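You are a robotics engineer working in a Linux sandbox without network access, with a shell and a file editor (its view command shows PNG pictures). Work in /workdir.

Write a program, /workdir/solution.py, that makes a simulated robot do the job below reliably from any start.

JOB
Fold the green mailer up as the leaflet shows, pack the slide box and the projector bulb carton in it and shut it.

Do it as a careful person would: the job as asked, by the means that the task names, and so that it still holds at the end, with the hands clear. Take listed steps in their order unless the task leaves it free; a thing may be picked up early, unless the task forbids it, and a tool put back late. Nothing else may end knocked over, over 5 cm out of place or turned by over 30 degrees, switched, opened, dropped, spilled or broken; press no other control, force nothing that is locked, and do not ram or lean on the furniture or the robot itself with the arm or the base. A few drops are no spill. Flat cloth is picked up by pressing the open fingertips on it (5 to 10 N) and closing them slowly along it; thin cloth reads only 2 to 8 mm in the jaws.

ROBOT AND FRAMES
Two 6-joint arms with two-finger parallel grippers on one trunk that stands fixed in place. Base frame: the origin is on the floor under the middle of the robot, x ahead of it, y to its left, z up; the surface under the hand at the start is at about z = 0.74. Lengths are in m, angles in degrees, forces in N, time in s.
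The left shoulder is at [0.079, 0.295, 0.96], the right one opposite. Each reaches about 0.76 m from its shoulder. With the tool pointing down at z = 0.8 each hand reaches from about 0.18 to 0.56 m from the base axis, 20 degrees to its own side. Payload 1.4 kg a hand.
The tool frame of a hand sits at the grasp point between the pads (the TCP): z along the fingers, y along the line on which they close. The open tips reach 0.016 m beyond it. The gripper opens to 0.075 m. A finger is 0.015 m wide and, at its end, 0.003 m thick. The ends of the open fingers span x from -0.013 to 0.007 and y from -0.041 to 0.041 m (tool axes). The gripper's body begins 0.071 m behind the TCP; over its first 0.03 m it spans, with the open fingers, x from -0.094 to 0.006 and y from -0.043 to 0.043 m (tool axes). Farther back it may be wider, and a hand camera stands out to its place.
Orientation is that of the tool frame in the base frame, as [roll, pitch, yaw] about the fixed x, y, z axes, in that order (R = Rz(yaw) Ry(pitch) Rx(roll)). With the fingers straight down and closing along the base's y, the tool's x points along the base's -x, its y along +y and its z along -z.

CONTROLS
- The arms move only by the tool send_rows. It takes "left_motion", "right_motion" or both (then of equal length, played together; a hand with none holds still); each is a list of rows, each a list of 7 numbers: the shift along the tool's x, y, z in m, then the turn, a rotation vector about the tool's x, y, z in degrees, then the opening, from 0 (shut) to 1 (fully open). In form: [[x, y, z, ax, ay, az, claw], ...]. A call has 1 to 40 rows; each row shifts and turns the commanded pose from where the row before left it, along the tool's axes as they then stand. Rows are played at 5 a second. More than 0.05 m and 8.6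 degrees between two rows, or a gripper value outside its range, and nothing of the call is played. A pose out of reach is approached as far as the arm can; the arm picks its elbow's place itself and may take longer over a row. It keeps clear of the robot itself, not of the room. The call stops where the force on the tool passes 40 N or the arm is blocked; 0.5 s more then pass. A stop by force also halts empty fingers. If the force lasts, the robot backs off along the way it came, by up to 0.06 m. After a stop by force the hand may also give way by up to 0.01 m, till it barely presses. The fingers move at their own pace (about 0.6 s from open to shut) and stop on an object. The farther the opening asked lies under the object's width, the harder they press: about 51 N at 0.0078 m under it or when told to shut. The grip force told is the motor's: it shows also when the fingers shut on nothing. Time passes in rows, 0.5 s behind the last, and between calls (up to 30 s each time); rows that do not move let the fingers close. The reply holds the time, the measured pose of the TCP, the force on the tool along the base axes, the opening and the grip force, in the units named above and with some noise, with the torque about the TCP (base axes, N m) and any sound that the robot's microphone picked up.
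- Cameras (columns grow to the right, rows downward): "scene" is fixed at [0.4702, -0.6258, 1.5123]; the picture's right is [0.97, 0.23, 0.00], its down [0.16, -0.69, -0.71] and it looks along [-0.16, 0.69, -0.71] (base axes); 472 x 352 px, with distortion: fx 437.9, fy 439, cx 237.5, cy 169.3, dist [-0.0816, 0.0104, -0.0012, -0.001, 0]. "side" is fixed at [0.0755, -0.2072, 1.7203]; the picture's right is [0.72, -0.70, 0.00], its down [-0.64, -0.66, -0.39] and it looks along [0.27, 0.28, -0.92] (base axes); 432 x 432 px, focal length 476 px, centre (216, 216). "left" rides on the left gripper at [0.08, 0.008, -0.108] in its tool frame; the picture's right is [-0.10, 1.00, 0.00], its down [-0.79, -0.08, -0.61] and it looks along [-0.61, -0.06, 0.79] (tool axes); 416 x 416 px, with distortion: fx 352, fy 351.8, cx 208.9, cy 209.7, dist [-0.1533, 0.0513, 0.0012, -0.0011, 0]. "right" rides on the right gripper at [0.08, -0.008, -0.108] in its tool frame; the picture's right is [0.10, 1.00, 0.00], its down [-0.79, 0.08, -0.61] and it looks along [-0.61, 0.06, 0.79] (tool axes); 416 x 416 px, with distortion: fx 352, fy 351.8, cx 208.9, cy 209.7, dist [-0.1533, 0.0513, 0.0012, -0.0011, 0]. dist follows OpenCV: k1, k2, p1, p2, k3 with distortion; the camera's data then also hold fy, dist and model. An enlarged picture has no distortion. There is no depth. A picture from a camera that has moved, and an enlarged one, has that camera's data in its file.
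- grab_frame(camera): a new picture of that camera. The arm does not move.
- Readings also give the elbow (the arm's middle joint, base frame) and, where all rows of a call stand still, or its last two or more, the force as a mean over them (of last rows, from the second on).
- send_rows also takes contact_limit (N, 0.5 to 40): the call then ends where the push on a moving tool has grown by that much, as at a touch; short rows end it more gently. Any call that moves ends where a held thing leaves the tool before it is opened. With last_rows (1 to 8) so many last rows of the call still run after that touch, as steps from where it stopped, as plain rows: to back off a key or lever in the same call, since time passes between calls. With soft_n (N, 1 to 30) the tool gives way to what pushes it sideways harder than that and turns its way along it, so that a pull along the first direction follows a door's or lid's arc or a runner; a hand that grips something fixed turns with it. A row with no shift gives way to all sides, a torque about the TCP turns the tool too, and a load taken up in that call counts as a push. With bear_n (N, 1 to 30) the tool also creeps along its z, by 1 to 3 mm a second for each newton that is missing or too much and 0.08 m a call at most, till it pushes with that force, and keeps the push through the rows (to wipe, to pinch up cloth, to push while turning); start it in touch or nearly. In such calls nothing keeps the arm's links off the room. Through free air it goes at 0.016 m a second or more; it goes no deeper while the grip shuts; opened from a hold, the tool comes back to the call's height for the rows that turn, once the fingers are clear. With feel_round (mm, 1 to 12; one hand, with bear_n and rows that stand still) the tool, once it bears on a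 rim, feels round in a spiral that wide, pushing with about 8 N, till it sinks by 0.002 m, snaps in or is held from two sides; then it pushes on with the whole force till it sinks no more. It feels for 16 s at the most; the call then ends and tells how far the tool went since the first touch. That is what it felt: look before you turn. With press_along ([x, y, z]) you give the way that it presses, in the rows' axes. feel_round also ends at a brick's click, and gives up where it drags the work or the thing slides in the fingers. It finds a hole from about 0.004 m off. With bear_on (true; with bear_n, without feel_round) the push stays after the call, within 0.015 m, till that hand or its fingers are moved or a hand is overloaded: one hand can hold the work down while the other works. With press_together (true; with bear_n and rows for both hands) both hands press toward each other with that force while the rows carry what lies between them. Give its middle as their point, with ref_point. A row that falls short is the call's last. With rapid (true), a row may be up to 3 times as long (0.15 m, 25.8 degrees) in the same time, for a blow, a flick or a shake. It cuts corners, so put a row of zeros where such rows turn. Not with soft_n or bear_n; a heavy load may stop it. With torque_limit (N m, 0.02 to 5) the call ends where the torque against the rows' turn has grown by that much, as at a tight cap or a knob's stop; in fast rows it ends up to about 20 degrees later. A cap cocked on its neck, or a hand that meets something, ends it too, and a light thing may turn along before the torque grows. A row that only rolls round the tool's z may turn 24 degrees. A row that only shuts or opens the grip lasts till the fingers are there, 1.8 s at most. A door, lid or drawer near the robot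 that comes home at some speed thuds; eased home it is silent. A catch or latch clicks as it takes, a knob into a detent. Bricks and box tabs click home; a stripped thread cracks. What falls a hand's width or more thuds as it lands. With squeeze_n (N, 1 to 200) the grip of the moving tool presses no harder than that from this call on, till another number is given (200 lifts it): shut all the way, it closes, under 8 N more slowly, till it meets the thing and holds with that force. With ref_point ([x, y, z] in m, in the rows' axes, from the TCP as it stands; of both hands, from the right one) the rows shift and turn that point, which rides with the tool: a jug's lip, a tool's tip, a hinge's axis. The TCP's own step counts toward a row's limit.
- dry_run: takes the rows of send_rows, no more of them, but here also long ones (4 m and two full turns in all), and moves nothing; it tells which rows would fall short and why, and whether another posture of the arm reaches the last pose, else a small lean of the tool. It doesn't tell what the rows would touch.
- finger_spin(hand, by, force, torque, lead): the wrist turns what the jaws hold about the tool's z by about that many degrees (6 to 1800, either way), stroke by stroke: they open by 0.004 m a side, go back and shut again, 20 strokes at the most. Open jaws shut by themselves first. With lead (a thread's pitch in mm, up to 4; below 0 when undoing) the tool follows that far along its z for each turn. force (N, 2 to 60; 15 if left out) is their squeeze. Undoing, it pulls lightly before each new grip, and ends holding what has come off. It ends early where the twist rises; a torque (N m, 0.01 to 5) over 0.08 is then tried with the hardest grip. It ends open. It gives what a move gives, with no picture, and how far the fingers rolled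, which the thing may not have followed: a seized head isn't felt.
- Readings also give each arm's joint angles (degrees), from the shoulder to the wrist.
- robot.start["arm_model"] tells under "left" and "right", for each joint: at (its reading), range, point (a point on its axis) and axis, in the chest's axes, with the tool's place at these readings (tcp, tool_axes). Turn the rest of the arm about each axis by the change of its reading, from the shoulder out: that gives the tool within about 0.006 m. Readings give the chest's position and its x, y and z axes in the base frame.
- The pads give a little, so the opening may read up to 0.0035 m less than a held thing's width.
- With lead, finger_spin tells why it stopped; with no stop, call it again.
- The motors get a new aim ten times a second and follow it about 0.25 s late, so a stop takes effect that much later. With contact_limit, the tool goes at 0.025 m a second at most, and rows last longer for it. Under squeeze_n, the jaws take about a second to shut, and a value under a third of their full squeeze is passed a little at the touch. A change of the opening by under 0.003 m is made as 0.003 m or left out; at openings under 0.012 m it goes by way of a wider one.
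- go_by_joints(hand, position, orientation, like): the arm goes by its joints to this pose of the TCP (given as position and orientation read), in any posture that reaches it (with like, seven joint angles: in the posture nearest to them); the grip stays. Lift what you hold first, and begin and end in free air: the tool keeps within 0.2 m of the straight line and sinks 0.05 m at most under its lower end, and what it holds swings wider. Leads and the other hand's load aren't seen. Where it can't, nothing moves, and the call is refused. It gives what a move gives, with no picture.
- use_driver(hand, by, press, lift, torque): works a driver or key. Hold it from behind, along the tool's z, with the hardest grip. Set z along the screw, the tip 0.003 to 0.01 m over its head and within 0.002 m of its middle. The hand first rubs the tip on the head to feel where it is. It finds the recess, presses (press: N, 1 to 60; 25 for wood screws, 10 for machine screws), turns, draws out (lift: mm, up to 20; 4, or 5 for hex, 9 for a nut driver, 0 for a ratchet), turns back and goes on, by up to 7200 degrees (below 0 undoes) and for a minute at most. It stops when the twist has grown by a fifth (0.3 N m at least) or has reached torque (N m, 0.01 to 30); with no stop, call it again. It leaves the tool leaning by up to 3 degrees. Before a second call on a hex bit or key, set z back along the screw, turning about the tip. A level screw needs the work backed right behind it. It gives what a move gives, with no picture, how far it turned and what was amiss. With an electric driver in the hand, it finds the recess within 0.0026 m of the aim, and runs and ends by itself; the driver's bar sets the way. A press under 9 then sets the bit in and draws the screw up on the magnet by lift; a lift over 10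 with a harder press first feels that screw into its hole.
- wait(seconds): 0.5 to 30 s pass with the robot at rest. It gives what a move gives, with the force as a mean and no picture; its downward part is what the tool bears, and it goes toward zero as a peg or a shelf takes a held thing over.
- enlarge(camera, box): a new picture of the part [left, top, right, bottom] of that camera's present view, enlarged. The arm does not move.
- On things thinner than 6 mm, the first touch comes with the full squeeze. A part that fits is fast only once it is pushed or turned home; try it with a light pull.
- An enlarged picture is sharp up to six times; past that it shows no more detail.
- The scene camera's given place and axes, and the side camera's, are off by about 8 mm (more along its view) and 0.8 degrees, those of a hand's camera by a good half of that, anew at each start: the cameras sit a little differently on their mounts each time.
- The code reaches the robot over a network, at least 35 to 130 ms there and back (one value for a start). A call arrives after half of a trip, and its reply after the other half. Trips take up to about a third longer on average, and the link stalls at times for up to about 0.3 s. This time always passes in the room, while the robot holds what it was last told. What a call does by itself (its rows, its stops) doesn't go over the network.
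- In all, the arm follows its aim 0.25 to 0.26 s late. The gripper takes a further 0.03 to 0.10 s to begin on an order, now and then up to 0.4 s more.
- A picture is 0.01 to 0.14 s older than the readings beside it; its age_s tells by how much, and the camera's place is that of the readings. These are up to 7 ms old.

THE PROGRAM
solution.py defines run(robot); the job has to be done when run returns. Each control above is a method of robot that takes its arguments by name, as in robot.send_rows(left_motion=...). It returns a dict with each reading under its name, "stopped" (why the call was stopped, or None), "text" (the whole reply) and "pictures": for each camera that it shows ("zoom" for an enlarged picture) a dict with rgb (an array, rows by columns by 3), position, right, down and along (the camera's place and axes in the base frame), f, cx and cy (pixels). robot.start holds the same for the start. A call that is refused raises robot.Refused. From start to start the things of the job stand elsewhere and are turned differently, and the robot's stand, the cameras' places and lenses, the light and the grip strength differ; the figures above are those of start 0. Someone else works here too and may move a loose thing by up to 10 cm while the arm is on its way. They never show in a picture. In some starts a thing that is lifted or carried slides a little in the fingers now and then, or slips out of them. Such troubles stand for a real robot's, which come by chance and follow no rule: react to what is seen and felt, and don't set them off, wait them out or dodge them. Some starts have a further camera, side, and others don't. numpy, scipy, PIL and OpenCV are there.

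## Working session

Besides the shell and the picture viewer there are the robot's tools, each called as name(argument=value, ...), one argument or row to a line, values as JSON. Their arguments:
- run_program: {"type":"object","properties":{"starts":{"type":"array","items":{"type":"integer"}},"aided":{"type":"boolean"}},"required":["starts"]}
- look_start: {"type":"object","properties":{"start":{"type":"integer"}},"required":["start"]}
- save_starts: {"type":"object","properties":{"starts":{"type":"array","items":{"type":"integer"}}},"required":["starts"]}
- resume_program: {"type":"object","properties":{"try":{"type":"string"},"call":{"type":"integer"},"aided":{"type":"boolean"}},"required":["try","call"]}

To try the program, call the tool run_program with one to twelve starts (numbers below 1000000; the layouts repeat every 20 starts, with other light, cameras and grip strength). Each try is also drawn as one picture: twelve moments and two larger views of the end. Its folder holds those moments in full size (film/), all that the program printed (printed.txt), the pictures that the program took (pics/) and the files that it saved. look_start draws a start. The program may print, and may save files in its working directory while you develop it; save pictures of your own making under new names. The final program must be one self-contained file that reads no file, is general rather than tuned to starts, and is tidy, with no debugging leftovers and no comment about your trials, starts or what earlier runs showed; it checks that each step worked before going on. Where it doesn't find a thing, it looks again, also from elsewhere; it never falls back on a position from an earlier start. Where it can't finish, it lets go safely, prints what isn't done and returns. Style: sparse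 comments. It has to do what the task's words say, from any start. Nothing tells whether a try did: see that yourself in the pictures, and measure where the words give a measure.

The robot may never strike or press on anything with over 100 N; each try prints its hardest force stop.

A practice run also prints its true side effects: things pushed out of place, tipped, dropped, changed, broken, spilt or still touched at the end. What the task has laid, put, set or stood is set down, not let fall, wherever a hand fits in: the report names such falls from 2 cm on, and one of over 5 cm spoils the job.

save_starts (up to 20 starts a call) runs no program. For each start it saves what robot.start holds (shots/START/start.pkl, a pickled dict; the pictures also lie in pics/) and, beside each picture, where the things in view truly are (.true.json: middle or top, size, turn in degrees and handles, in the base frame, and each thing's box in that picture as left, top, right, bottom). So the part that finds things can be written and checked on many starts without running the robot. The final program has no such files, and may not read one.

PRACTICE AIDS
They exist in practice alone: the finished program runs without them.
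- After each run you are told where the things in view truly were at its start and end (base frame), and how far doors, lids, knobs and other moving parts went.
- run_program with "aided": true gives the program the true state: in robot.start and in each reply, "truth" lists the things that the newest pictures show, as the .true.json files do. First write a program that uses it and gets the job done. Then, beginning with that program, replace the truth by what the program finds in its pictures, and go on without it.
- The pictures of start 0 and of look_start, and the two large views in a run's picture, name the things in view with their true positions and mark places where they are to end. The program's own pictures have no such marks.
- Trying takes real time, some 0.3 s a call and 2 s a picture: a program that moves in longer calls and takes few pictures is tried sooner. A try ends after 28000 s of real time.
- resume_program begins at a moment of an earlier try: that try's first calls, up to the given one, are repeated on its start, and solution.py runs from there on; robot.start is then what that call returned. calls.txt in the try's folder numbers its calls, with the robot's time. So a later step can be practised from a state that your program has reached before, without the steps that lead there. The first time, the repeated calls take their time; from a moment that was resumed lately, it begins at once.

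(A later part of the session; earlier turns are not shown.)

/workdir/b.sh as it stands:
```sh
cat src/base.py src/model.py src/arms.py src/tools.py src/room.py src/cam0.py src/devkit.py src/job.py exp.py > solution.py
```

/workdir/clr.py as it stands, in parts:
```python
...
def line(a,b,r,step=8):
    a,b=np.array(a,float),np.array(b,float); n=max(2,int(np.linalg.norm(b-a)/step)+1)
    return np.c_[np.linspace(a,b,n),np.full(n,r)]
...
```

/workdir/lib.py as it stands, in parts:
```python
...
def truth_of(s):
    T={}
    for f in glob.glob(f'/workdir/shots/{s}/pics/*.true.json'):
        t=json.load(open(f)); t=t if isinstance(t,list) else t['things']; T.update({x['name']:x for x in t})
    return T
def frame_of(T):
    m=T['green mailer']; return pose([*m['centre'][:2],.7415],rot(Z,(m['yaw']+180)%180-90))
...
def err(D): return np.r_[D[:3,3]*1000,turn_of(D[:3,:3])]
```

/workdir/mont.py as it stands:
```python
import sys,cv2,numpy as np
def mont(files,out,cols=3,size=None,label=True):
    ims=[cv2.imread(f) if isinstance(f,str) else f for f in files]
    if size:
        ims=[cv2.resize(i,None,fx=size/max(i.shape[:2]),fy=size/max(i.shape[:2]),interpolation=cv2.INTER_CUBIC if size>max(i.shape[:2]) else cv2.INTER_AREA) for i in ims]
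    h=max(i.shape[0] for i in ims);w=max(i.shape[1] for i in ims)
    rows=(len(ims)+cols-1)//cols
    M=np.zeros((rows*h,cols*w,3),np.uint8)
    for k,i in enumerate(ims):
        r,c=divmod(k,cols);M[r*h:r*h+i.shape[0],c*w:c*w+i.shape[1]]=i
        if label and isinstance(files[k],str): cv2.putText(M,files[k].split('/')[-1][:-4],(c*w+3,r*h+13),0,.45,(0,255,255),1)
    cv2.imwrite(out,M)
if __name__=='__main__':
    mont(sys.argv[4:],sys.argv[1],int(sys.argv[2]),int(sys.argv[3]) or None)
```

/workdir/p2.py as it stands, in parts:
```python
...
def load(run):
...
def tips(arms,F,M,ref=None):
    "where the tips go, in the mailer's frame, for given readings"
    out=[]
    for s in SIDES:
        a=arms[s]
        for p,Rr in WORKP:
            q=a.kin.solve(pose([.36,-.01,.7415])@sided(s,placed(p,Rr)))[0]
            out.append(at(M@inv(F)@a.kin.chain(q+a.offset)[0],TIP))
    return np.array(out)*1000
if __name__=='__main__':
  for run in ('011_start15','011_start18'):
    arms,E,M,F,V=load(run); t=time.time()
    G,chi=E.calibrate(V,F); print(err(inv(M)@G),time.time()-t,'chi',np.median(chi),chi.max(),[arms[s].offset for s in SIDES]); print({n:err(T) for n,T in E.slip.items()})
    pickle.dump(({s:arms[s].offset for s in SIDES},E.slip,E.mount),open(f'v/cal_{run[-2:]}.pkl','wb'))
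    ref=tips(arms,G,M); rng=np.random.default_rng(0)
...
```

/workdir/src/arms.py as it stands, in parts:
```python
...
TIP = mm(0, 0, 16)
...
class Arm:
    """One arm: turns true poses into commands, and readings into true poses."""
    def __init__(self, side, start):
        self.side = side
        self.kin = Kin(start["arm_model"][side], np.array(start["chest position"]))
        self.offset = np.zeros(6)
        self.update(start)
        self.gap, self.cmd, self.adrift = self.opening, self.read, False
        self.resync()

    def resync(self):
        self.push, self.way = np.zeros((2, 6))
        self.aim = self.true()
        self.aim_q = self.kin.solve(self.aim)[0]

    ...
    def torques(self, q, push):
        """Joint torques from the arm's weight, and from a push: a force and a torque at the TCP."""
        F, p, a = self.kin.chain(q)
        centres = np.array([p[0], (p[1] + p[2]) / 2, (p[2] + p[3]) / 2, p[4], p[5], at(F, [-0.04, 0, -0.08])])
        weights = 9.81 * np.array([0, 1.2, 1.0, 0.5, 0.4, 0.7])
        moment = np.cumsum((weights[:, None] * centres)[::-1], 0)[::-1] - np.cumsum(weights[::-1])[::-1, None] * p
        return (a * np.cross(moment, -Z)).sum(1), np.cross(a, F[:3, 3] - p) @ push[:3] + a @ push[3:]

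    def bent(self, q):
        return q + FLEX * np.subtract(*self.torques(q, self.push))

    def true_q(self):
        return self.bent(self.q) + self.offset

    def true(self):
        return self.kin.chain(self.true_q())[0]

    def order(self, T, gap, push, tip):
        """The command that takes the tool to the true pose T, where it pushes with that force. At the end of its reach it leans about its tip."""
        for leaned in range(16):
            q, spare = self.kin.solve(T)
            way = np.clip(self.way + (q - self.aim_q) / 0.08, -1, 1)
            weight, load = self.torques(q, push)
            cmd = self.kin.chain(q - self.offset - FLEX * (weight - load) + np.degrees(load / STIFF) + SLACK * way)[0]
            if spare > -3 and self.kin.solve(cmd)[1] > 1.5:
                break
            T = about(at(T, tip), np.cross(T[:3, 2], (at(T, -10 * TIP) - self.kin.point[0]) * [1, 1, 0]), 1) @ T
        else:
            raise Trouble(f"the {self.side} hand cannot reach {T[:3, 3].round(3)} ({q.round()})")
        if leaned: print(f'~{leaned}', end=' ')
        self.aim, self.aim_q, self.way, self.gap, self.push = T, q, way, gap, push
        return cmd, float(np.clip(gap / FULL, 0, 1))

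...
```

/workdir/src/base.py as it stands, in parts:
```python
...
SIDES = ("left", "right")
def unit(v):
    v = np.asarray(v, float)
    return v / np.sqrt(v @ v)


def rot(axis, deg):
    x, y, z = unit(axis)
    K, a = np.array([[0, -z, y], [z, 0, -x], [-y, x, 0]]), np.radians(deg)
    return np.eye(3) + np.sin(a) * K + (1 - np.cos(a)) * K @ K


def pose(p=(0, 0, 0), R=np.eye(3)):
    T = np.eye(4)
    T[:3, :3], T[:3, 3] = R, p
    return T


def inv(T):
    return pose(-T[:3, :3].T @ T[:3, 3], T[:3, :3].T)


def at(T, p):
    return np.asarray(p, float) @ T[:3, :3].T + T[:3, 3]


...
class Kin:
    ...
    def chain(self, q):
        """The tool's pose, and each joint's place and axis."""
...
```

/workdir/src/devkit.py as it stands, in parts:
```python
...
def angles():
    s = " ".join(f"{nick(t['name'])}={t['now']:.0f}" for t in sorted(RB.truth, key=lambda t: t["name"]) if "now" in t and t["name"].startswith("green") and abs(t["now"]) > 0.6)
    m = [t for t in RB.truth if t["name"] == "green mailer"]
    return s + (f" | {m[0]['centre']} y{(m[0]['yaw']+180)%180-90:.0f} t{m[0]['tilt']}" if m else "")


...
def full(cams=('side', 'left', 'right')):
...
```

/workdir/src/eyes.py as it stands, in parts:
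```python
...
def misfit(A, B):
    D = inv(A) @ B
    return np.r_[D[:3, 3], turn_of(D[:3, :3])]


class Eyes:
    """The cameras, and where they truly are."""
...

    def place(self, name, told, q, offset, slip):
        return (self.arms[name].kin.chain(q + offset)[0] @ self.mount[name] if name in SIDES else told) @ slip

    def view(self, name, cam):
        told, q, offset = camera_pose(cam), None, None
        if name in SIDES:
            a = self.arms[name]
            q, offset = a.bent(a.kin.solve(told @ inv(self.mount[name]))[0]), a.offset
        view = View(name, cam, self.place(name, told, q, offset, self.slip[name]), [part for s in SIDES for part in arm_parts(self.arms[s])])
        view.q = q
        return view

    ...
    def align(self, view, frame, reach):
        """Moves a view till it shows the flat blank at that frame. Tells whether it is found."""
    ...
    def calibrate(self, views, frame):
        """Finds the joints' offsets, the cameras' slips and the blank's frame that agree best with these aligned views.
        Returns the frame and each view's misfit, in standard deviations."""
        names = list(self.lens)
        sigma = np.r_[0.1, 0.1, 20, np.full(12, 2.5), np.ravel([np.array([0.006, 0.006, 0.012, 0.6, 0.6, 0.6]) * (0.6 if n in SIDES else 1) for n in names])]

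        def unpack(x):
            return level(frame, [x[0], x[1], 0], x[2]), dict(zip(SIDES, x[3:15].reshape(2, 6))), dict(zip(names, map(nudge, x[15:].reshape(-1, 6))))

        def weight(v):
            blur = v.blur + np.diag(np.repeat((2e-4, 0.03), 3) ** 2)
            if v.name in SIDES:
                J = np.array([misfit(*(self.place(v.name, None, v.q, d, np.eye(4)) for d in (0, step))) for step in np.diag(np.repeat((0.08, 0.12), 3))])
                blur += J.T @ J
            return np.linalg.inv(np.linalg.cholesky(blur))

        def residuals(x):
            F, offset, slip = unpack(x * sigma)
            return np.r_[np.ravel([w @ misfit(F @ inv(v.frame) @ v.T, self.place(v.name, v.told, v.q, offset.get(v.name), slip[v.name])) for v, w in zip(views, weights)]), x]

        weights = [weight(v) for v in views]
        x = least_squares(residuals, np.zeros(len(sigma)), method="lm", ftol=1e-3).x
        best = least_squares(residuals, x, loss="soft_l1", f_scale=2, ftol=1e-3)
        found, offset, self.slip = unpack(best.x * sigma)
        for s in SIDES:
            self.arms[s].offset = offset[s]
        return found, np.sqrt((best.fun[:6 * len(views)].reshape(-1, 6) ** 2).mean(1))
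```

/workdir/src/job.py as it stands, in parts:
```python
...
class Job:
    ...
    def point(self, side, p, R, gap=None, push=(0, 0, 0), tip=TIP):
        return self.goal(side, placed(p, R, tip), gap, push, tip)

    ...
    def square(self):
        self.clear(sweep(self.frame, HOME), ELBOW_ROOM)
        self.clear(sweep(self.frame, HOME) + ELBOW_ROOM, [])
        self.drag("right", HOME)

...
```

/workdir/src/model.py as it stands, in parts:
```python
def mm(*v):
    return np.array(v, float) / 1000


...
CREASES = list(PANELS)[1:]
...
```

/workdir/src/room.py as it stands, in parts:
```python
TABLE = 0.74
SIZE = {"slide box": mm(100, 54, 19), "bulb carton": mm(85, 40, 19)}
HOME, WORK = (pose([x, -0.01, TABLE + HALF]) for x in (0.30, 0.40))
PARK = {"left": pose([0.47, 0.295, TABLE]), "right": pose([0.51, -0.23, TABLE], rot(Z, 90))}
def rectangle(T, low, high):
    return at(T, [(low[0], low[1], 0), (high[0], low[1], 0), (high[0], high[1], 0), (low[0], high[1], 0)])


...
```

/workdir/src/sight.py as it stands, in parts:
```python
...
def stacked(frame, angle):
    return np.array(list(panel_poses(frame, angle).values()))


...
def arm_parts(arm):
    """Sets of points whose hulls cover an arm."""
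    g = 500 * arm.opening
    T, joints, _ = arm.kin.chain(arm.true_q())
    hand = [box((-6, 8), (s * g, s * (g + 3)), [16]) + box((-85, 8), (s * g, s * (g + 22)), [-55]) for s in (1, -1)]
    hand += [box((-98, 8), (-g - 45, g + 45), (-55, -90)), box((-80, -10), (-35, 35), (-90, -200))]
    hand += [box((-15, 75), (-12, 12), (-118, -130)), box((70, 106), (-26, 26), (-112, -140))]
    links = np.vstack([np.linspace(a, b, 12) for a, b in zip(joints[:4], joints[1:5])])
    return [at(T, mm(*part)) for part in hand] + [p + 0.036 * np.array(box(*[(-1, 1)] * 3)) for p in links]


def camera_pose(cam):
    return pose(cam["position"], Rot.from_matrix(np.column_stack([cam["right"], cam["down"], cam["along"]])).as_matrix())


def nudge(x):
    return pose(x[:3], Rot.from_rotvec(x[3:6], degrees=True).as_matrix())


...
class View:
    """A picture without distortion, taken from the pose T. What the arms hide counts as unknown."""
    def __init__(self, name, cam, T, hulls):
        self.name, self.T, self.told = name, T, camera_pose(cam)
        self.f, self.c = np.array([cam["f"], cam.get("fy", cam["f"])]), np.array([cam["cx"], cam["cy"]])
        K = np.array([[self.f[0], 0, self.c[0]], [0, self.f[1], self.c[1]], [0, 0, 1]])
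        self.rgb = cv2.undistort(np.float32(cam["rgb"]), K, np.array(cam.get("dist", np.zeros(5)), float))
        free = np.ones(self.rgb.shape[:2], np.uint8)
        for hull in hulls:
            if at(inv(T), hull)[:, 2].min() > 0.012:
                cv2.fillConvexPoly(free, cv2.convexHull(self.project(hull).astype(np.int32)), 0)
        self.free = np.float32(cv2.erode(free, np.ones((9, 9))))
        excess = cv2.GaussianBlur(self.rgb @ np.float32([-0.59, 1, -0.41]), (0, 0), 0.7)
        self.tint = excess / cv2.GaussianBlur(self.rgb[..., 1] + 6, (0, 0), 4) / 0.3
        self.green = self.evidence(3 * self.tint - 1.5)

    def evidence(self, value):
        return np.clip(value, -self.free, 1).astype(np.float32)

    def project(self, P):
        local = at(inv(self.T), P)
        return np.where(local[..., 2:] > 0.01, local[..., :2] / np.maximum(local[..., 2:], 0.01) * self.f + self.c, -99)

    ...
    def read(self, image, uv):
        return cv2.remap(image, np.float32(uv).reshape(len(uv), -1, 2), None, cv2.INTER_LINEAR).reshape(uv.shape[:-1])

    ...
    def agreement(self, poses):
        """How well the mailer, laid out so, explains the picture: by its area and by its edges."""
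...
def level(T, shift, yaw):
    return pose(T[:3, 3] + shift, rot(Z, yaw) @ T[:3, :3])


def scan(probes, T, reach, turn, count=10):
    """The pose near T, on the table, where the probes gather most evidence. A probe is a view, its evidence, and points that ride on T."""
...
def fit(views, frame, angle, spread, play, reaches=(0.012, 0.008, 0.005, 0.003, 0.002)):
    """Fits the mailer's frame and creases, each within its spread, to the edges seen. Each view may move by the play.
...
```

View /workdir/v/a.png

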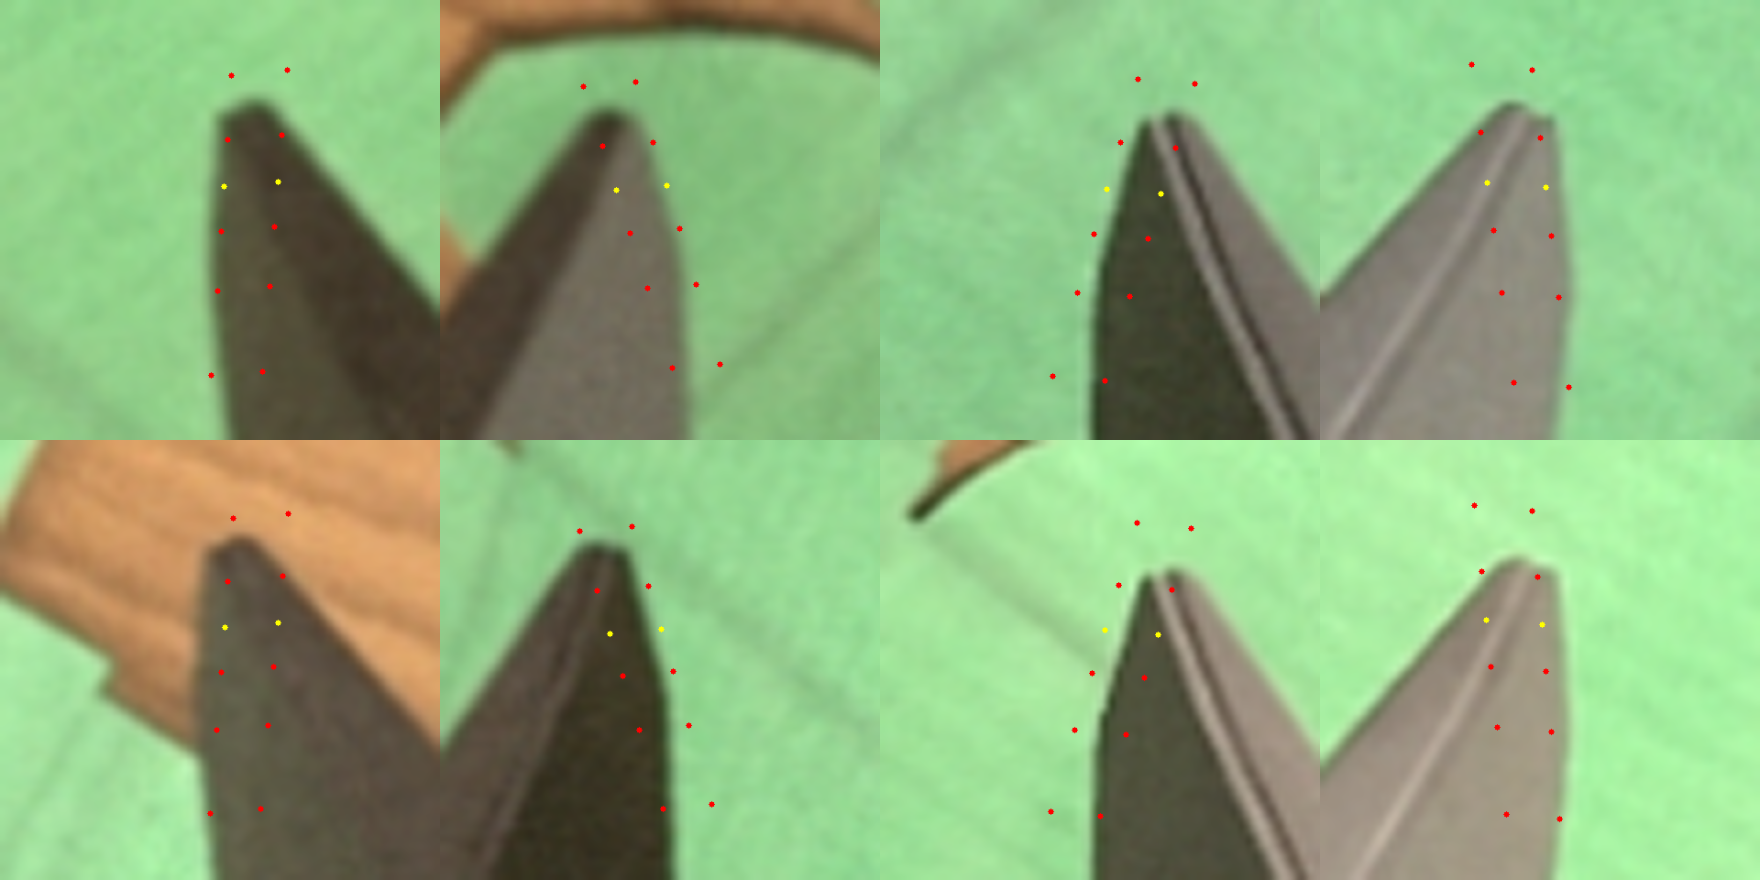

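```bash
cd /workdir; cat > p4.py <<'E'
from p2 import *
import lib
src=open('src/eyes.py').read()
for run in ('011_start15','011_start18'):
    arms,E,M,F,V=load(run)
    G,chi=E.calibrate(V,F); print(err(inv(M)@G),(chi**2).sum()*6,[arms[s].offset for s in SIDES]); ref=tips(arms,G,M)
    g=dict(lib.__dict__); exec(src.replace('np.r_[0.1, 0.1, 20,','np.r_[0.0005, 0.0005, .3,'),g)
    G,chi=g['Eyes'].calibrate(E,V,M); print(err(inv(M)@G),(chi**2).sum()*6,[arms[s].offset for s in SIDES]); print((tips(arms,G,M)-ref).T)
    for v in V[:2]: print(v.name,err(inv(G@inv(v.frame)@v.T)@v.told))
E
python3 p4.py
```

```text
011_start15 aligned 54 54 7.382805585861206
[7.34 4.92 0.   0.   0.   0.86] 199.36234243774223 [array([-0.97, -0.45, -0.17, -1.52, -0.17, -2.14]), array([-0.28, -0.36, -0.22, -2.94, -2.28, -2.39])]
[6.04 2.83 0.   0.   0.   0.65] 219.81011019299478 [array([-0.63, -0.47, -0.17, -1.54, -0.18, -2.02]), array([-0.4 , -0.65,  0.47, -3.25, -2.27, -2.31])]
[[ 0.02 -0.15  0.17 -0.01 -0.38 -0.    0.01 -0.15  0.59  0.07 -0.68  0.98 -0.08 -0.02 -0.24  0.52]
 [-0.09  0.16  0.25  0.08  0.13  0.12  0.15  0.42  0.77 -0.15  1.1   1.44 -0.49 -0.08  1.12 -1.08]
 [ 0.16  0.16  0.14  0.25  0.29  0.18  0.21  0.1  -0.5  -0.6  -0.44 -0.05 -0.41 -1.23 -0.68 -0.48]]
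scene [-8.68  1.81 17.26 -0.24  0.37 -0.43]
side [  3.51   8.04 -12.32  -0.1   -0.     0.54]
011_start18 aligned 53 54 7.036399602890015
[-1.77  5.23  0.    0.    0.    0.51] 322.7291431116275 [array([ 0.5 ,  0.23, -0.92,  1.34,  4.29, -1.57]), array([ 1.37, -0.75,  0.14, -1.21,  1.15, -0.19])]
[-0.96  3.11  0.    0.    0.    0.3 ] 336.38548796376494 [array([ 0.62,  0.49, -1.56,  1.6 ,  4.27, -1.64]), array([ 1.02, -0.75,  0.21, -1.24,  1.15, -0.34])]
[[-0.43  0.03  0.9  -0.47  0.16  0.13  0.49 -0.45  0.3   0.42 -0.01  0.36  0.63  0.23  0.17  0.44]
 [ 0.8  -0.11  0.87  1.41 -0.41 -0.11  1.02 -0.9  -0.09  0.11  0.31  0.12 -0.    0.05  0.15  0.31]
 [ 0.42  0.55  0.45  0.1   0.49  1.12  0.75  0.39 -0.26 -0.24 -0.18 -0.3  -0.32 -0.32 -0.25 -0.18]]
scene [-12.48   5.3  -11.24   0.11   0.46  -0.29]
side [-2.25 -4.72 -8.43  0.16  0.44  0.16]
```

```bash
cd /workdir; cat > p5.py <<'E'
from p2 import *
for run in ('011_start15','011_start18'):
    arms,E,M,F,V=load(run)
    G,chi=E.calibrate(V,F)
    for s in SIDES:
        a=arms[s]; A=[];b=[];raw=[]
        for v in V:
            if v.name!=s: continue
            P=E.place(s,None,v.q,a.offset,E.slip[s]); y=misfit(P,G@inv(v.frame)@v.T)
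            _,p,ax=a.kin.chain(v.q+a.offset); Rc=P[:3,:3]
            rotj=lambda c,w:np.r_[np.radians(np.cross(w,P[:3,3]-c))@Rc,w@Rc]
            tr=lambda d:np.r_[d@Rc/1000,0,0,0]
            J=np.array([rotj(p[i],ax[i]) for i in range(6)]); g=a.torques(v.q,np.zeros(6))[0]
            cols={'q':J,'slip':np.diag([.001]*3+[1]*3),'base':[tr(d) for d in np.eye(3)],'tilt':[rotj(p[0],d) for d in (X,Y)],'links':[tr(unit(p[2]-p[1])),tr(unit(p[3]-p[2])),tr(unit(p[4]-p[3]))],'flex':J[1:4]*g[1:4,None],
                  'gain':J*((v.q-[0,20,80,0,90,0])/60)[:,None]}
            C=v.blur+np.diag(np.repeat((2e-4,.03),3)**2)+J.T@np.diag(np.repeat((.08,.12),3)**2)@J; W=np.linalg.inv(np.linalg.cholesky(C))
            A.append({k:W@np.array(c).T for k,c in cols.items()}); b.append(W@y)
        b=np.ravel(b)
        for extra in ([],['base'],['base','tilt'],['links'],['flex'],['gain'],['base','tilt','links','flex','gain']):
            ks=['q','slip']+extra; AA=np.vstack([np.hstack([r[k] for k in ks]) for r in A]); pri=np.concatenate([np.full(A[0][k].shape[1],{'q':.4,'slip':.5,'base':.1,'tilt':1,'links':.3,'flex':3,'gain':1}[k]) for k in ks])
            x=np.linalg.lstsq(np.vstack([AA,np.diag(pri)]),np.r_[b,0*pri],rcond=None)[0]
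            print(run,s,extra,round(((AA@x-b)**2).sum()),x[12:])
E
python3 p5.py
```

```text
011_start15 aligned 54 54 6.501210451126099
011_start15 left [] 102 []
011_start15 left ['base'] 101 [-0.01 -0.56  0.14]
011_start15 left ['base', 'tilt'] 63 [ 1.04  0.59 -0.57  0.21 -0.69]
011_start15 left ['links'] 86 [-1.46 -0.77 -2.82]
011_start15 left ['flex'] 97 [ 0.01  0.1  -0.04]
011_start15 left ['gain'] 75 [-0.29 -0.43 -0.5  -0.26  0.38 -0.02]
011_start15 left ['base', 'tilt', 'links', 'flex', 'gain'] 32 [ 2.01 -0.62 -3.34  0.34 -0.78 -1.47 -1.31 -0.97 -0.01 -0.1  -0.09 -0.43 -0.01 -0.16 -0.12 -0.09  0.01]
011_start15 right [] 92 []
011_start15 right ['base'] 89 [-0.53  0.47  1.72]
011_start15 right ['base', 'tilt'] 63 [ 0.7  -1.37  1.71 -0.22 -0.69]
011_start15 right ['links'] 71 [-2.06 -0.93 -3.14]
011_start15 right ['flex'] 87 [ 0.01  0.16 -0.17]
011_start15 right ['gain'] 62 [-0.44 -0.45 -0.65 -0.37  0.2  -0.07]
011_start15 right ['base', 'tilt', 'links', 'flex', 'gain'] 34 [ 2.12 -0.71  0.6  -0.28 -0.83 -1.23 -0.75 -0.24  0.01 -0.06  0.03 -0.53 -0.04 -0.23 -0.09 -0.26 -0.06]
011_start18 aligned 53 54 7.129427671432495
011_start18 left [] 167 []
011_start18 left ['base'] 128 [-1.2  -4.76 -1.58]
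011_start18 left ['base', 'tilt'] 61 [ 2.15 -2.11 -2.19  0.27 -1.09]
011_start18 left ['links'] 162 [-0.19  0.96 -2.64]
011_start18 left ['flex'] 151 [-0.03  0.29 -0.01]
011_start18 left ['gain'] 135 [-0.07 -0.7  -0.56 -0.4   0.44 -0.06]
011_start18 left ['base', 'tilt', 'links', 'flex', 'gain'] 40 [ 4.11 -4.12 -3.51  0.06 -1.42 -1.87 -0.58 -0.98  0.01 -0.04  0.01 -0.2   0.1  -0.16 -0.25 -0.37 -0.06]
011_start18 right [] 149 []
011_start18 right ['base'] 87 [-1.22  5.59  3.57]
011_start18 right ['base', 'tilt'] 58 [-0.31  4.37  1.07 -0.03 -0.86]
011_start18 right ['links'] 133 [ 1.   -1.82 -1.87]
011_start18 right ['flex'] 143 [ 0.04 -0.06  0.16]
011_start18 right ['gain'] 116 [-0.48  0.09 -0.2  -0.14  0.49 -0.05]
011_start18 right ['base', 'tilt', 'links', 'flex', 'gain'] 39 [ 0.52  5.02 -0.88  0.02 -0.96 -0.76 -1.74 -0.45  0.02 -0.08 -0.05 -0.29 -0.06  0.   -0.17 -0.42 -0.  ]
```

```bash
cd /workdir; python3 - <<'E'
s=open('p5.py').read()
s=s.replace("b.append(W@y)","b.append(W@y); tip=at(inv(E.mount[s]),TIP); raw.append(np.c_[np.eye(3)*1000,np.radians(np.cross(np.eye(3),tip)).T*1000]@np.linalg.inv(W))")
s=s.replace("            print(run,s,extra,round(((AA@x-b)**2).sum()),x[12:])","""            e=[];e2=[]; n=len(raw); rng=np.random.default_rng(0)
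            for i in range(n):
                for out,keep in ((e,np.arange(n)!=i),(e2,np.isin(np.arange(n),rng.permutation(np.delete(np.arange(n),i))[:12]))):
                    k=np.repeat(keep,6); xi=np.linalg.lstsq(np.vstack([AA[k],np.diag(pri)]),np.r_[b[k],0*pri],rcond=None)[0]; out.append(raw[i]@(AA@xi-b)[6*i:6*i+6])
            print(run[-2:],s,extra,round(((AA@x-b)**2).sum()),np.sqrt(np.mean(np.square(e),0)),np.sqrt(np.mean(np.square(e2),0)))""")
s=s.replace("([],['base'],['base','tilt'],['links'],['flex'],['gain'],['base','tilt','links','flex','gain'])","([],['base','tilt'],['base','tilt','gain'],['base','tilt','links'],['base','tilt','links','flex','gain'])")
open('p5.py','w').write(s)
E
python3 p5.py
```

```text
011_start15 aligned 54 54 7.909152269363403
15 left [] 102 [1.14 0.98 0.93] [1.21 1.03 1.  ]
15 left ['base', 'tilt'] 63 [1.04 0.88 0.71] [1.13 0.98 0.79]
15 left ['base', 'tilt', 'gain'] 40 [0.84 0.57 0.51] [0.97 0.74 0.6 ]
15 left ['base', 'tilt', 'links'] 45 [0.92 0.57 0.55] [1.02 0.63 0.57]
15 left ['base', 'tilt', 'links', 'flex', 'gain'] 32 [0.81 0.48 0.5 ] [0.88 0.75 0.62]
15 right [] 92 [1.79 1.43 1.06] [1.8  1.41 1.04]
15 right ['base', 'tilt'] 63 [1.79 1.35 0.88] [1.82 1.31 0.89]
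15 right ['base', 'tilt', 'gain'] 36 [1.84 1.01 0.82] [1.92 1.07 0.88]
15 right ['base', 'tilt', 'links'] 46 [1.91 1.06 0.75] [1.97 1.02 0.77]
15 right ['base', 'tilt', 'links', 'flex', 'gain'] 34 [1.9  0.95 0.8 ] [1.97 1.04 0.87]
011_start18 aligned 53 54 7.911219835281372
18 left [] 167 [1.33 1.17 1.38] [1.23 1.23 1.28]
18 left ['base', 'tilt'] 61 [0.92 0.94 0.69] [0.97 0.97 0.62]
18 left ['base', 'tilt', 'gain'] 44 [0.8  0.77 0.54] [0.87 0.86 0.58]
18 left ['base', 'tilt', 'links'] 48 [0.81 0.77 0.6 ] [0.85 0.82 0.57]
18 left ['base', 'tilt', 'links', 'flex', 'gain'] 40 [0.8  0.73 0.49] [0.84 0.83 0.55]
18 right [] 149 [1.41 1.39 0.84] [1.51 1.4  0.83]
18 right ['base', 'tilt'] 58 [0.98 1.09 0.54] [0.99 1.11 0.55]
18 right ['base', 'tilt', 'gain'] 41 [0.83 0.88 0.46] [0.83 0.95 0.55]
18 right ['base', 'tilt', 'links'] 51 [0.93 0.97 0.56] [0.92 1.01 0.58]
18 right ['base', 'tilt', 'links', 'flex', 'gain'] 39 [0.85 0.87 0.47] [0.83 0.93 0.55]
```

```bash
cd /workdir; python3 - <<'E'
s=open('src/arms.py').read()
s=s.replace("self.offset = np.zeros(6)","self.offset, self.stand = np.zeros(6), np.eye(4)")
s=s.replace("self.aim_q = self.kin.solve(self.aim)[0]","self.aim_q = self.solve(self.aim)[0]")
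s=s.replace("""        return self.kin.chain(self.true_q())[0]
""","""        return self.stand @ self.kin.chain(self.true_q())[0]

    def solve(self, T):
        return self.kin.solve(inv(self.stand) @ T)
""")
s=s.replace("q, spare = self.kin.solve(T)","q, spare = self.solve(T)")
open('src/arms.py','w').write(s)
s=open('src/sight.py').read()
s=s.replace("T, joints, _ = arm.kin.chain(arm.true_q())","T, joints = arm.true(), at(arm.stand, arm.kin.chain(arm.true_q())[1])")
open('src/sight.py','w').write(s)
s=open('src/eyes.py').read()
s=s.replace("""    def place(self, name, told, q, offset, slip):
        return (self.arms[name].kin.chain(q + offset)[0] @ self.mount[name] if name in SIDES else told) @ slip
""","""    def place(self, name, told, q):
        if name in SIDES:
            a = self.arms[name]
            told = a.stand @ a.kin.chain(q + a.offset)[0] @ self.mount[name]
        return told @ self.slip[name]
""")
s=s.replace("""        told, q, offset = camera_pose(cam), None, None
        if name in SIDES:
            a = self.arms[name]
            q, offset = a.bent(a.kin.solve(told @ inv(self.mount[name]))[0]), a.offset
        view = View(name, cam, self.place(name, told, q, offset, self.slip[name]), """,
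"""        told = camera_pose(cam)
        q = self.arms[name].bent(self.arms[name].kin.solve(told @ inv(self.mount[name]))[0]) if name in SIDES else None
        view = View(name, cam, self.place(name, told, q), """)
a=s.index("        names = list(self.lens)")
s=s[:a]+'''        camera = np.array([0.006, 0.006, 0.012, 0.6, 0.6, 0.6])
        sigma = np.r_[0.1, 0.1, 20, np.tile([2.5] * 6 + [0.003, 0.003, 0.003, 0.5, 1, 0.1], 2), np.ravel([camera * (0.6 if n in SIDES else 1) for n in self.lens])]

        def adopt(x):
            for a, (offset, stand) in zip(map(self.arms.__getitem__, SIDES), x[3:27].reshape(2, 2, 6)):
                a.offset, a.stand = offset, pose(a.kin.point[0]) @ nudge(stand) @ pose(-a.kin.point[0])
            self.slip = dict(zip(self.lens, map(nudge, x[27:].reshape(-1, 6))))
            return level(frame, [x[0], x[1], 0], x[2])

        def weight(v):
            blur = v.blur + np.diag(np.repeat((2e-4, 0.03), 3) ** 2)
            if v.name in SIDES:
                J = np.array([misfit(*(self.place(v.name, None, v.q + d) for d in (0, step))) for step in np.diag(np.repeat((0.08, 0.12), 3))])
                blur += J.T @ J
            return np.linalg.inv(np.linalg.cholesky(blur))

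        def residuals(x):
            F = adopt(x * sigma)
            return np.r_[np.ravel([w @ misfit(F @ inv(v.frame) @ v.T, self.place(v.name, v.told, v.q)) for v, w in zip(views, weights)]), x]

        weights = [weight(v) for v in views]
        x = least_squares(residuals, np.zeros(len(sigma)), method="lm", ftol=1e-3).x
        best = least_squares(residuals, x, loss="soft_l1", f_scale=2, ftol=1e-3)
        return adopt(best.x * sigma), np.sqrt((best.fun[:6 * len(views)].reshape(-1, 6) ** 2).mean(1))
'''
open('src/eyes.py','w').write(s)
s=open('p2.py').read()
s=s.replace("at(M@inv(F)@a.kin.chain","at(M@inv(F)@a.stand@a.kin.chain").replace("({s:arms[s].offset for s in SIDES},E.slip,E.mount)","({s:(arms[s].offset,arms[s].stand) for s in SIDES},E.slip,E.mount,G@inv(M))")
open('p2.py','w').write(s)
E
python3 p2.py
cat > p6.py <<'E'
from p2 import *
ims=[]
for run in ('011_start15','011_start18'):
    arms,E,M,F,V=load(run); T=truth_of(int(run[-2:]))
    for n in SIZE:
        t=[t for k,t in T.items() if k.endswith(n)][0]; I=pose(t['centre'],rot(Z,t['yaw'])); k=0
        g=np.mgrid[-.07:.07:.00035,-.07:.07:.00035].transpose(2,1,0); P=at(F@inv(M)@I,np.concatenate([g*[1,-1],np.full((*g.shape[:2],1),.0095)],2))
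        W=sorted(V,key=lambda v:-v.read(v.free,v.project(P[::20,::20])).mean()**4/np.linalg.norm(v.T[:3,3]-I[:3,3]))
        for v in W[:2]:
            im=cv2.remap(np.clip(v.rgb,0,255).astype(np.uint8),np.float32(v.project(P)),None,cv2.INTER_CUBIC)[:,:,::-1].copy()
            for x in range(-70,71,10): cv2.line(im,(int((x+70)/.35),0),(int((x+70)/.35),8),(255,255,255)); cv2.line(im,(0,int((x+70)/.35)),(8,int((x+70)/.35)),(255,255,255))
            ims.append(im)
mont(ims,'v/a.png',4,400)
E
python3 p6.py
```

```text
011_start15 aligned 54 54 7.443449974060059
[5.58 3.79 0.   0.   0.   0.6 ] 3.2730872631073 chi 0.5810531838086919 1.155018077309948 [array([-0.55, -0.04, -0.18, -1.48, -0.46, -1.92]), array([-0.45,  0.25, -0.23, -3.11, -2.65, -2.21])]
{'scene': array([  3.41,  -1.67, -16.82,   0.27,  -0.13,   0.42]), 'right': array([ 5.09, -1.49,  9.65, -0.28,  0.08, -0.1 ]), 'left': array([ 1.27,  3.58, -0.22, -0.43, -0.13, -0.09]), 'side': array([-1.63, -5.09, 12.25,  0.25, -0.15, -0.46])}
6 rms [0.71 0.82 0.81] max [1.65 1.82 1.9 ]
9 rms [0.57 0.56 1.35] max [1.73 1.48 2.31]
12 rms [0.29 0.37 0.73] max [0.83 1.26 1.26]
011_start18 aligned 53 54 8.660682201385498
[-1.36  2.53  0.    0.    0.    0.15] 3.5611493587493896 chi 0.5487778302390222 1.040795701166432 [array([ 0.79,  0.55, -0.66,  1.48,  3.61, -1.57]), array([ 0.44,  0.17,  0.55, -1.65,  0.89, -0.71])]
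{'scene': array([ 9.23, -5.21, 11.89, -0.09, -0.29,  0.37]), 'right': array([ 2.21,  1.58,  2.13, -0.6 , -0.3 , -0.32]), 'left': array([-3.34,  1.38, -1.08,  0.34,  0.4 ,  0.47]), 'side': array([ 1.21,  3.08,  8.4 , -0.23, -0.34, -0.03])}
6 rms [0.93 1.05 1.22] max [2.04 1.93 3.14]
9 rms [0.62 0.73 1.3 ] max [1.43 1.96 3.69]
12 rms [0.5  0.6  1.23] max [1.48 1.29 2.65]
011_start15 aligned 54 54 7.870964765548706
011_start18 aligned 53 54 8.487799644470215
```

View /workdir/v/a.png

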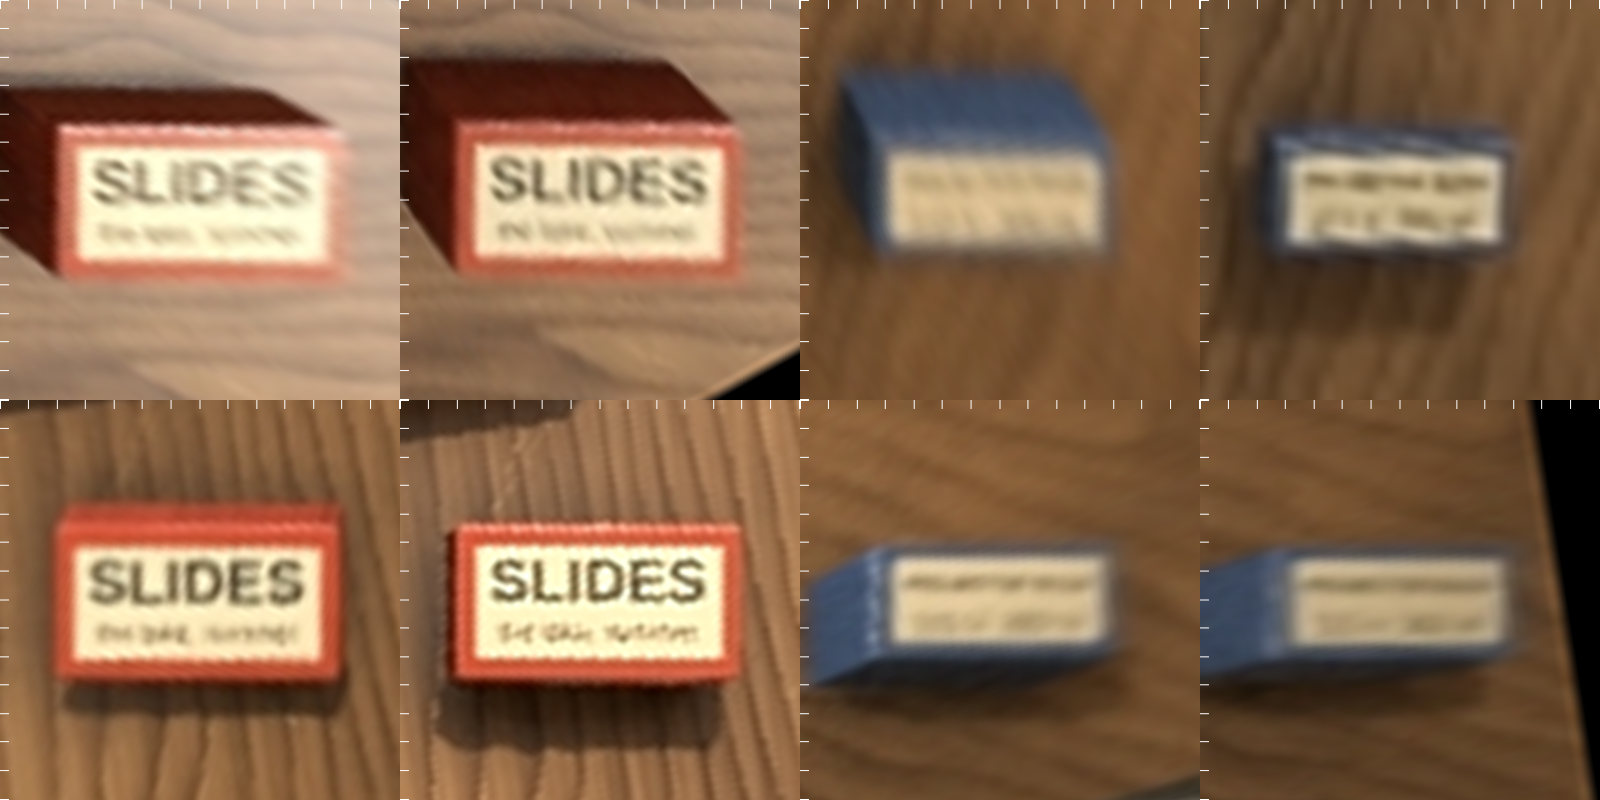

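```bash
cd /workdir; python3 - <<'E'
s=open('src/sight.py').read()
s=s.replace('''    def project(self, P):''','''    def paint(self, name):
        """How much each pixel has of an item's colour."""
        if name == "slide box":
            return self.free * np.clip(-self.tint - 0.4, 0, 1)
        return self.free * np.clip(2.5 * cv2.GaussianBlur(self.rgb @ np.float32([-0.85, 0, 1]), (0, 0), 0.7) / self.light - 0.1, 0, 1)

    def project(self, P):''')
s=s.replace('''        excess = cv2.GaussianBlur(self.rgb @ np.float32([-0.59, 1, -0.41]), (0, 0), 0.7)
        self.tint = excess / cv2.GaussianBlur(self.rgb[..., 1] + 6, (0, 0), 4) / 0.3
        self.green = self.evidence(3 * self.tint - 1.5)

    def evidence(self, value):
        return np.clip(value, -self.free, 1).astype(np.float32)
''','''        self.light = cv2.GaussianBlur(self.rgb[..., 1] + 6, (0, 0), 4)
        self.tint = cv2.GaussianBlur(self.rgb @ np.float32([-0.59, 1, -0.41]), (0, 0), 0.7) / self.light / 0.3
        self.green = np.float32(np.clip(3 * self.tint - 1.5, -self.free, 1))
''')
s+='''

def ring(name, grow):
    """Points round an item's label."""
    corners = rectangle(pose(Z * SIZE[name][2]), -LABEL[name] / 2 - grow, LABEL[name] / 2 + grow)
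    return np.linspace(corners, np.roll(corners, 1, 0), 8)[1:-1].reshape(-1, 3)


def find_item(views, name, near=None, floor=TABLE):
    """The item's pose, by its label's coloured border, or None."""
    paints = [v.paint(name) for v in views]
    probes = [(v, sign * paint, ring(name, sign * 0.0025)) for v, paint in zip(views, paints) for sign in (1, -1)]
    starts = [near]
    if near is None:
        top = np.mgrid[0.1:0.8:0.005, -0.7:0.7:0.005, :1].transpose(1, 2, 3, 0)[:, :, 0] + Z * (floor + SIZE[name][2])
        amount, seen = (sum(v.read(image, v.project(top)) for v, image in zip(views, images)) for images in (paints, [v.free for v in views]))
        amount = cv2.GaussianBlur(amount / (seen + 1), (0, 0), 6)
        peaks = np.argwhere((amount == cv2.dilate(amount, np.ones((9, 9)))) & (amount > 0.015))
        starts = [pose([*top[tuple(k)][:2], floor]) for k in sorted(peaks, key=lambda k: -amount[tuple(k)])[:8]]
    found = [scan(probes, scan(probes, T, 0.03, 90)[0], 0.005, 8, 7) for T in starts]
    T, score = max(found, key=lambda f: f[1], default=(np.eye(4), 0))
    seen = sum(v.read(v.free, v.project(at(T, ring(name, 0))[None])).sum() for v in views)
    return T if score > 0.25 * max(seen, 16) else None


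def track(views, frame, angle, doubt, tipped=1.0):
    """Follows the mailer from its last frame and angles. The creases in doubt are searched over their ranges.
    Returns the frame, the angles, how uncertain these are, and the share of edges found."""
    cameras, angle = [v.T for v in views], dict(angle)
    spread = np.r_[0.01, 0.01, 0.001 * tipped, tipped, tipped, 4, [12 if c in doubt else 2 for c in CREASES]]
    for reaches in ((0.016, 0.012, 0.008, 0.005), (0.008, 0.005, 0.003, 0.002)):
        for c, (low, high) in doubt.items():
            options = np.arange(low, high + 1, 4.0)
            angle[c] = max(options, key=lambda a: sum(v.agreement(stacked(frame, {**angle, c: a})) for v in views) - 0.05 * abs(a - angle[c]))
        for v, T in zip(views, cameras):
            v.T = T
        frame, angle, information, shares = fit(views, frame, angle, spread, (0.001, 0.12), reaches)
    return frame, angle, np.sqrt(np.diag(np.linalg.inv(information)))[:len(spread)], shares
'''
open('src/sight.py','w').write(s)
s=open('src/room.py').read()
s=s.replace('HOME, WORK =','LABEL = {"slide box": mm(87, 41), "bulb carton": mm(76, 31)}\nHOME, WORK =')
open('src/room.py','w').write(s)
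E
cat > p7.py <<'E'
from lib import *
for s in list(range(100,120))+list(range(20)):
    st=pickle.load(open(f'shots/{s}/start.pkl','rb')); T=truth_of(s); M=frame_of(T)
    arms={a:Arm(a,st) for a in SIDES}; hulls=sum((arm_parts(a) for a in arms.values()),[])
    V=[View(n,c,camera_pose(c),hulls) for n,c in st['pictures'].items() if n not in SIDES]
    for v in V: Eyes.align(None,v,M,.05)
    out=f'{s}'; t=time.time()
    for n in SIZE:
        it=[t for k,t in T.items() if k.endswith(n)][0]; I=pose([*it['centre'][:2],TABLE],rot(Z,it['yaw']))
        for W in (V,V[:1]):
            F=find_item(W,n)
            vis=[round(float(v.read(v.free,v.project(at(I,ring(n,0))[None])).mean()),1) for v in W]
            e=None if F is None else err(inv(I)@F)
            out+=f' | {vis} '+('None' if F is None else f'{e[0]:.0f} {e[1]:.0f} {(e[5]+90)%180-90:.0f}')
    print(out,f'{time.time()-t:.1f}')
E
python3 p7.py
```

```text
100 | [1.0, 0.1] 1 1 2 | [1.0] 2 1 -1 | [0.4, 0.4] -1 -1 1 | [0.4] None 0.8
101 | [1.0, 1.0] 3 0 -1 | [1.0] None | [0.0, 1.0] None | [0.0] None 0.6
102 | [1.0, 1.0] -2 1 0 | [1.0] None | [0.0, 1.0] -1 -2 -1 | [0.0] None 0.9
103 | [1.0, 0.0] 6 1 -0 | [1.0] 6 1 -0 | [0.3, 1.0] 2 2 2 | [0.3] 3 11 -9 0.5
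104 | [1.0, 1.0] 3 -0 0 | [1.0] None | [0.0, 1.0] 2 -2 -0 | [0.0] None 0.8
105 | [1.0, 1.0] 1 -3 1 | [1.0] None | [0.7, 1.0] 1 1 1 | [0.7] None 0.7
106 | [0.5, 1.0] 11 2 -1 | [0.5] None | [0.0, 0.2] None | [0.0] None 0.5
107 | [1.0, 1.0] -4 0 0 | [1.0] None | [1.0, 1.0] -1 3 -0 | [1.0] -0 3 1 0.7
108 | [0.7, 0.0] None | [0.7] None | [1.0, 1.0] None | [1.0] -0 -2 -1 0.6
109 | [1.0, 1.0] 1 -3 1 | [1.0] -1 -3 1 | [0.3, 1.0] None | [0.3] None 0.7
110 | [1.0, 1.0] -1 1 -0 | [1.0] -1 1 -0 | [1.0, 1.0] None | [1.0] None 0.6
111 | [1.0, 1.0] -2 -1 0 | [1.0] -2 -0 0 | [1.0, 0.1] None | [1.0] None 0.6
112 | [1.0, 1.0] -1 -1 -1 | [1.0] None | [0.5, 1.0] None | [0.5] None 0.8
113 | [0.0, 1.0] 1 0 -0 | [0.0] None | [1.0, 0.2] None | [1.0] None 0.5
114 | [1.0, 1.0] -1 2 -0 | [1.0] -1 2 -0 | [1.0, 0.0] None | [1.0] None 0.8
115 | [1.0, 1.0] -3 -0 -1 | [1.0] None | [1.0, 1.0] None | [1.0] None 0.7
116 | [1.0, 1.0] -0 2 0 | [1.0] 1 2 -2 | [1.0, 1.0] None | [1.0] None 0.9
117 | [1.0, 0.0] 1 1 -0 | [1.0] 1 1 -0 | [0.0, 0.0] None | [0.0] None 0.5
118 | [1.0, 1.0] -1 -2 0 | [1.0] None | [0.0, 1.0] None | [0.0] None 0.7
119 | [1.0, 1.0] 2 0 -0 | [1.0] None | [1.0, 1.0] -2 -1 0 | [1.0] -2 -1 0 0.6
0 | [1.0, 0.8] 1 2 1 | [1.0] None | [1.0, 1.0] -2 -1 1 | [1.0] -2 -1 0 0.6
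1 | [0.0, 1.0] 3 0 -0 | [0.0] None | [1.0, 0.9] -1 -1 1 | [1.0] -1 -1 0 0.7
2 | [1.0, 1.0] -2 0 1 | [1.0] -2 -0 1 | [1.0, 1.0] -2 -1 1 | [1.0] -3 -4 -3 0.7
3 | [0.4, 1.0] 1 2 -0 | [0.4] 1 3 3 | [1.0, 1.0] None | [1.0] 2 4 1 0.6
4 | [1.0, 1.0] 4 0 0 | [1.0] None | [0.0, 1.0] None | [0.0] None 0.8
5 | [1.0, 1.0] 2 -2 -0 | [1.0] None | [0.5, 1.0] None | [0.5] None 0.8
6 | [1.0, 1.0] -1 1 -1 | [1.0] 4 -0 -1 | [0.6, 0.0] None | [0.6] None 0.6
7 | [1.0, 1.0] None | [1.0] None | [0.0, 1.0] None | [0.0] None 0.8
8 | [1.0, 0.0] None | [1.0] None | [0.0, 1.0] None | [0.0] None 0.6
9 | [1.0, 1.0] 0 -3 1 | [1.0] 0 -3 1 | [1.0, 1.0] None | [1.0] None 0.7
10 | [1.0, 1.0] -0 -1 -0 | [1.0] None | [1.0, 1.0] 1 -0 1 | [1.0] 1 -1 -0 0.9
11 | [1.0, 1.0] -2 -0 0 | [1.0] -2 -3 -3 | [1.0, 1.0] -2 -0 1 | [1.0] -1 -1 -0 0.9
12 | [1.0, 1.0] -1 -1 0 | [1.0] -1 -0 0 | [1.0, 0.0] 2 -2 -1 | [1.0] 2 -2 -1 0.7
13 | [1.0, 1.0] 1 0 -0 | [1.0] 1 0 -0 | [1.0, 0.0] None | [1.0] None 0.8
14 | [1.0, 0.0] -1 2 1 | [1.0] -1 2 1 | [0.0, 0.5] -2 -2 -2 | [0.0] None 0.9
15 | [1.0, 1.0] None | [1.0] None | [0.2, 1.0] None | [0.2] None 0.8
16 | [1.0, 1.0] None | [1.0] None | [1.0, 0.7] None | [1.0] None 0.7
17 | [1.0, 0.0] -3 1 -0 | [1.0] -3 1 -0 | [1.0, 0.0] None | [1.0] None 0.7
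18 | [1.0, 1.0] -0 -1 0 | [1.0] -1 -1 -1 | [1.0, 1.0] None | [1.0] None 0.4
19 | [1.0, 0.3] 2 1 -0 | [1.0] 2 1 -0 | [1.0, 1.0] None | [1.0] None 0.6
```

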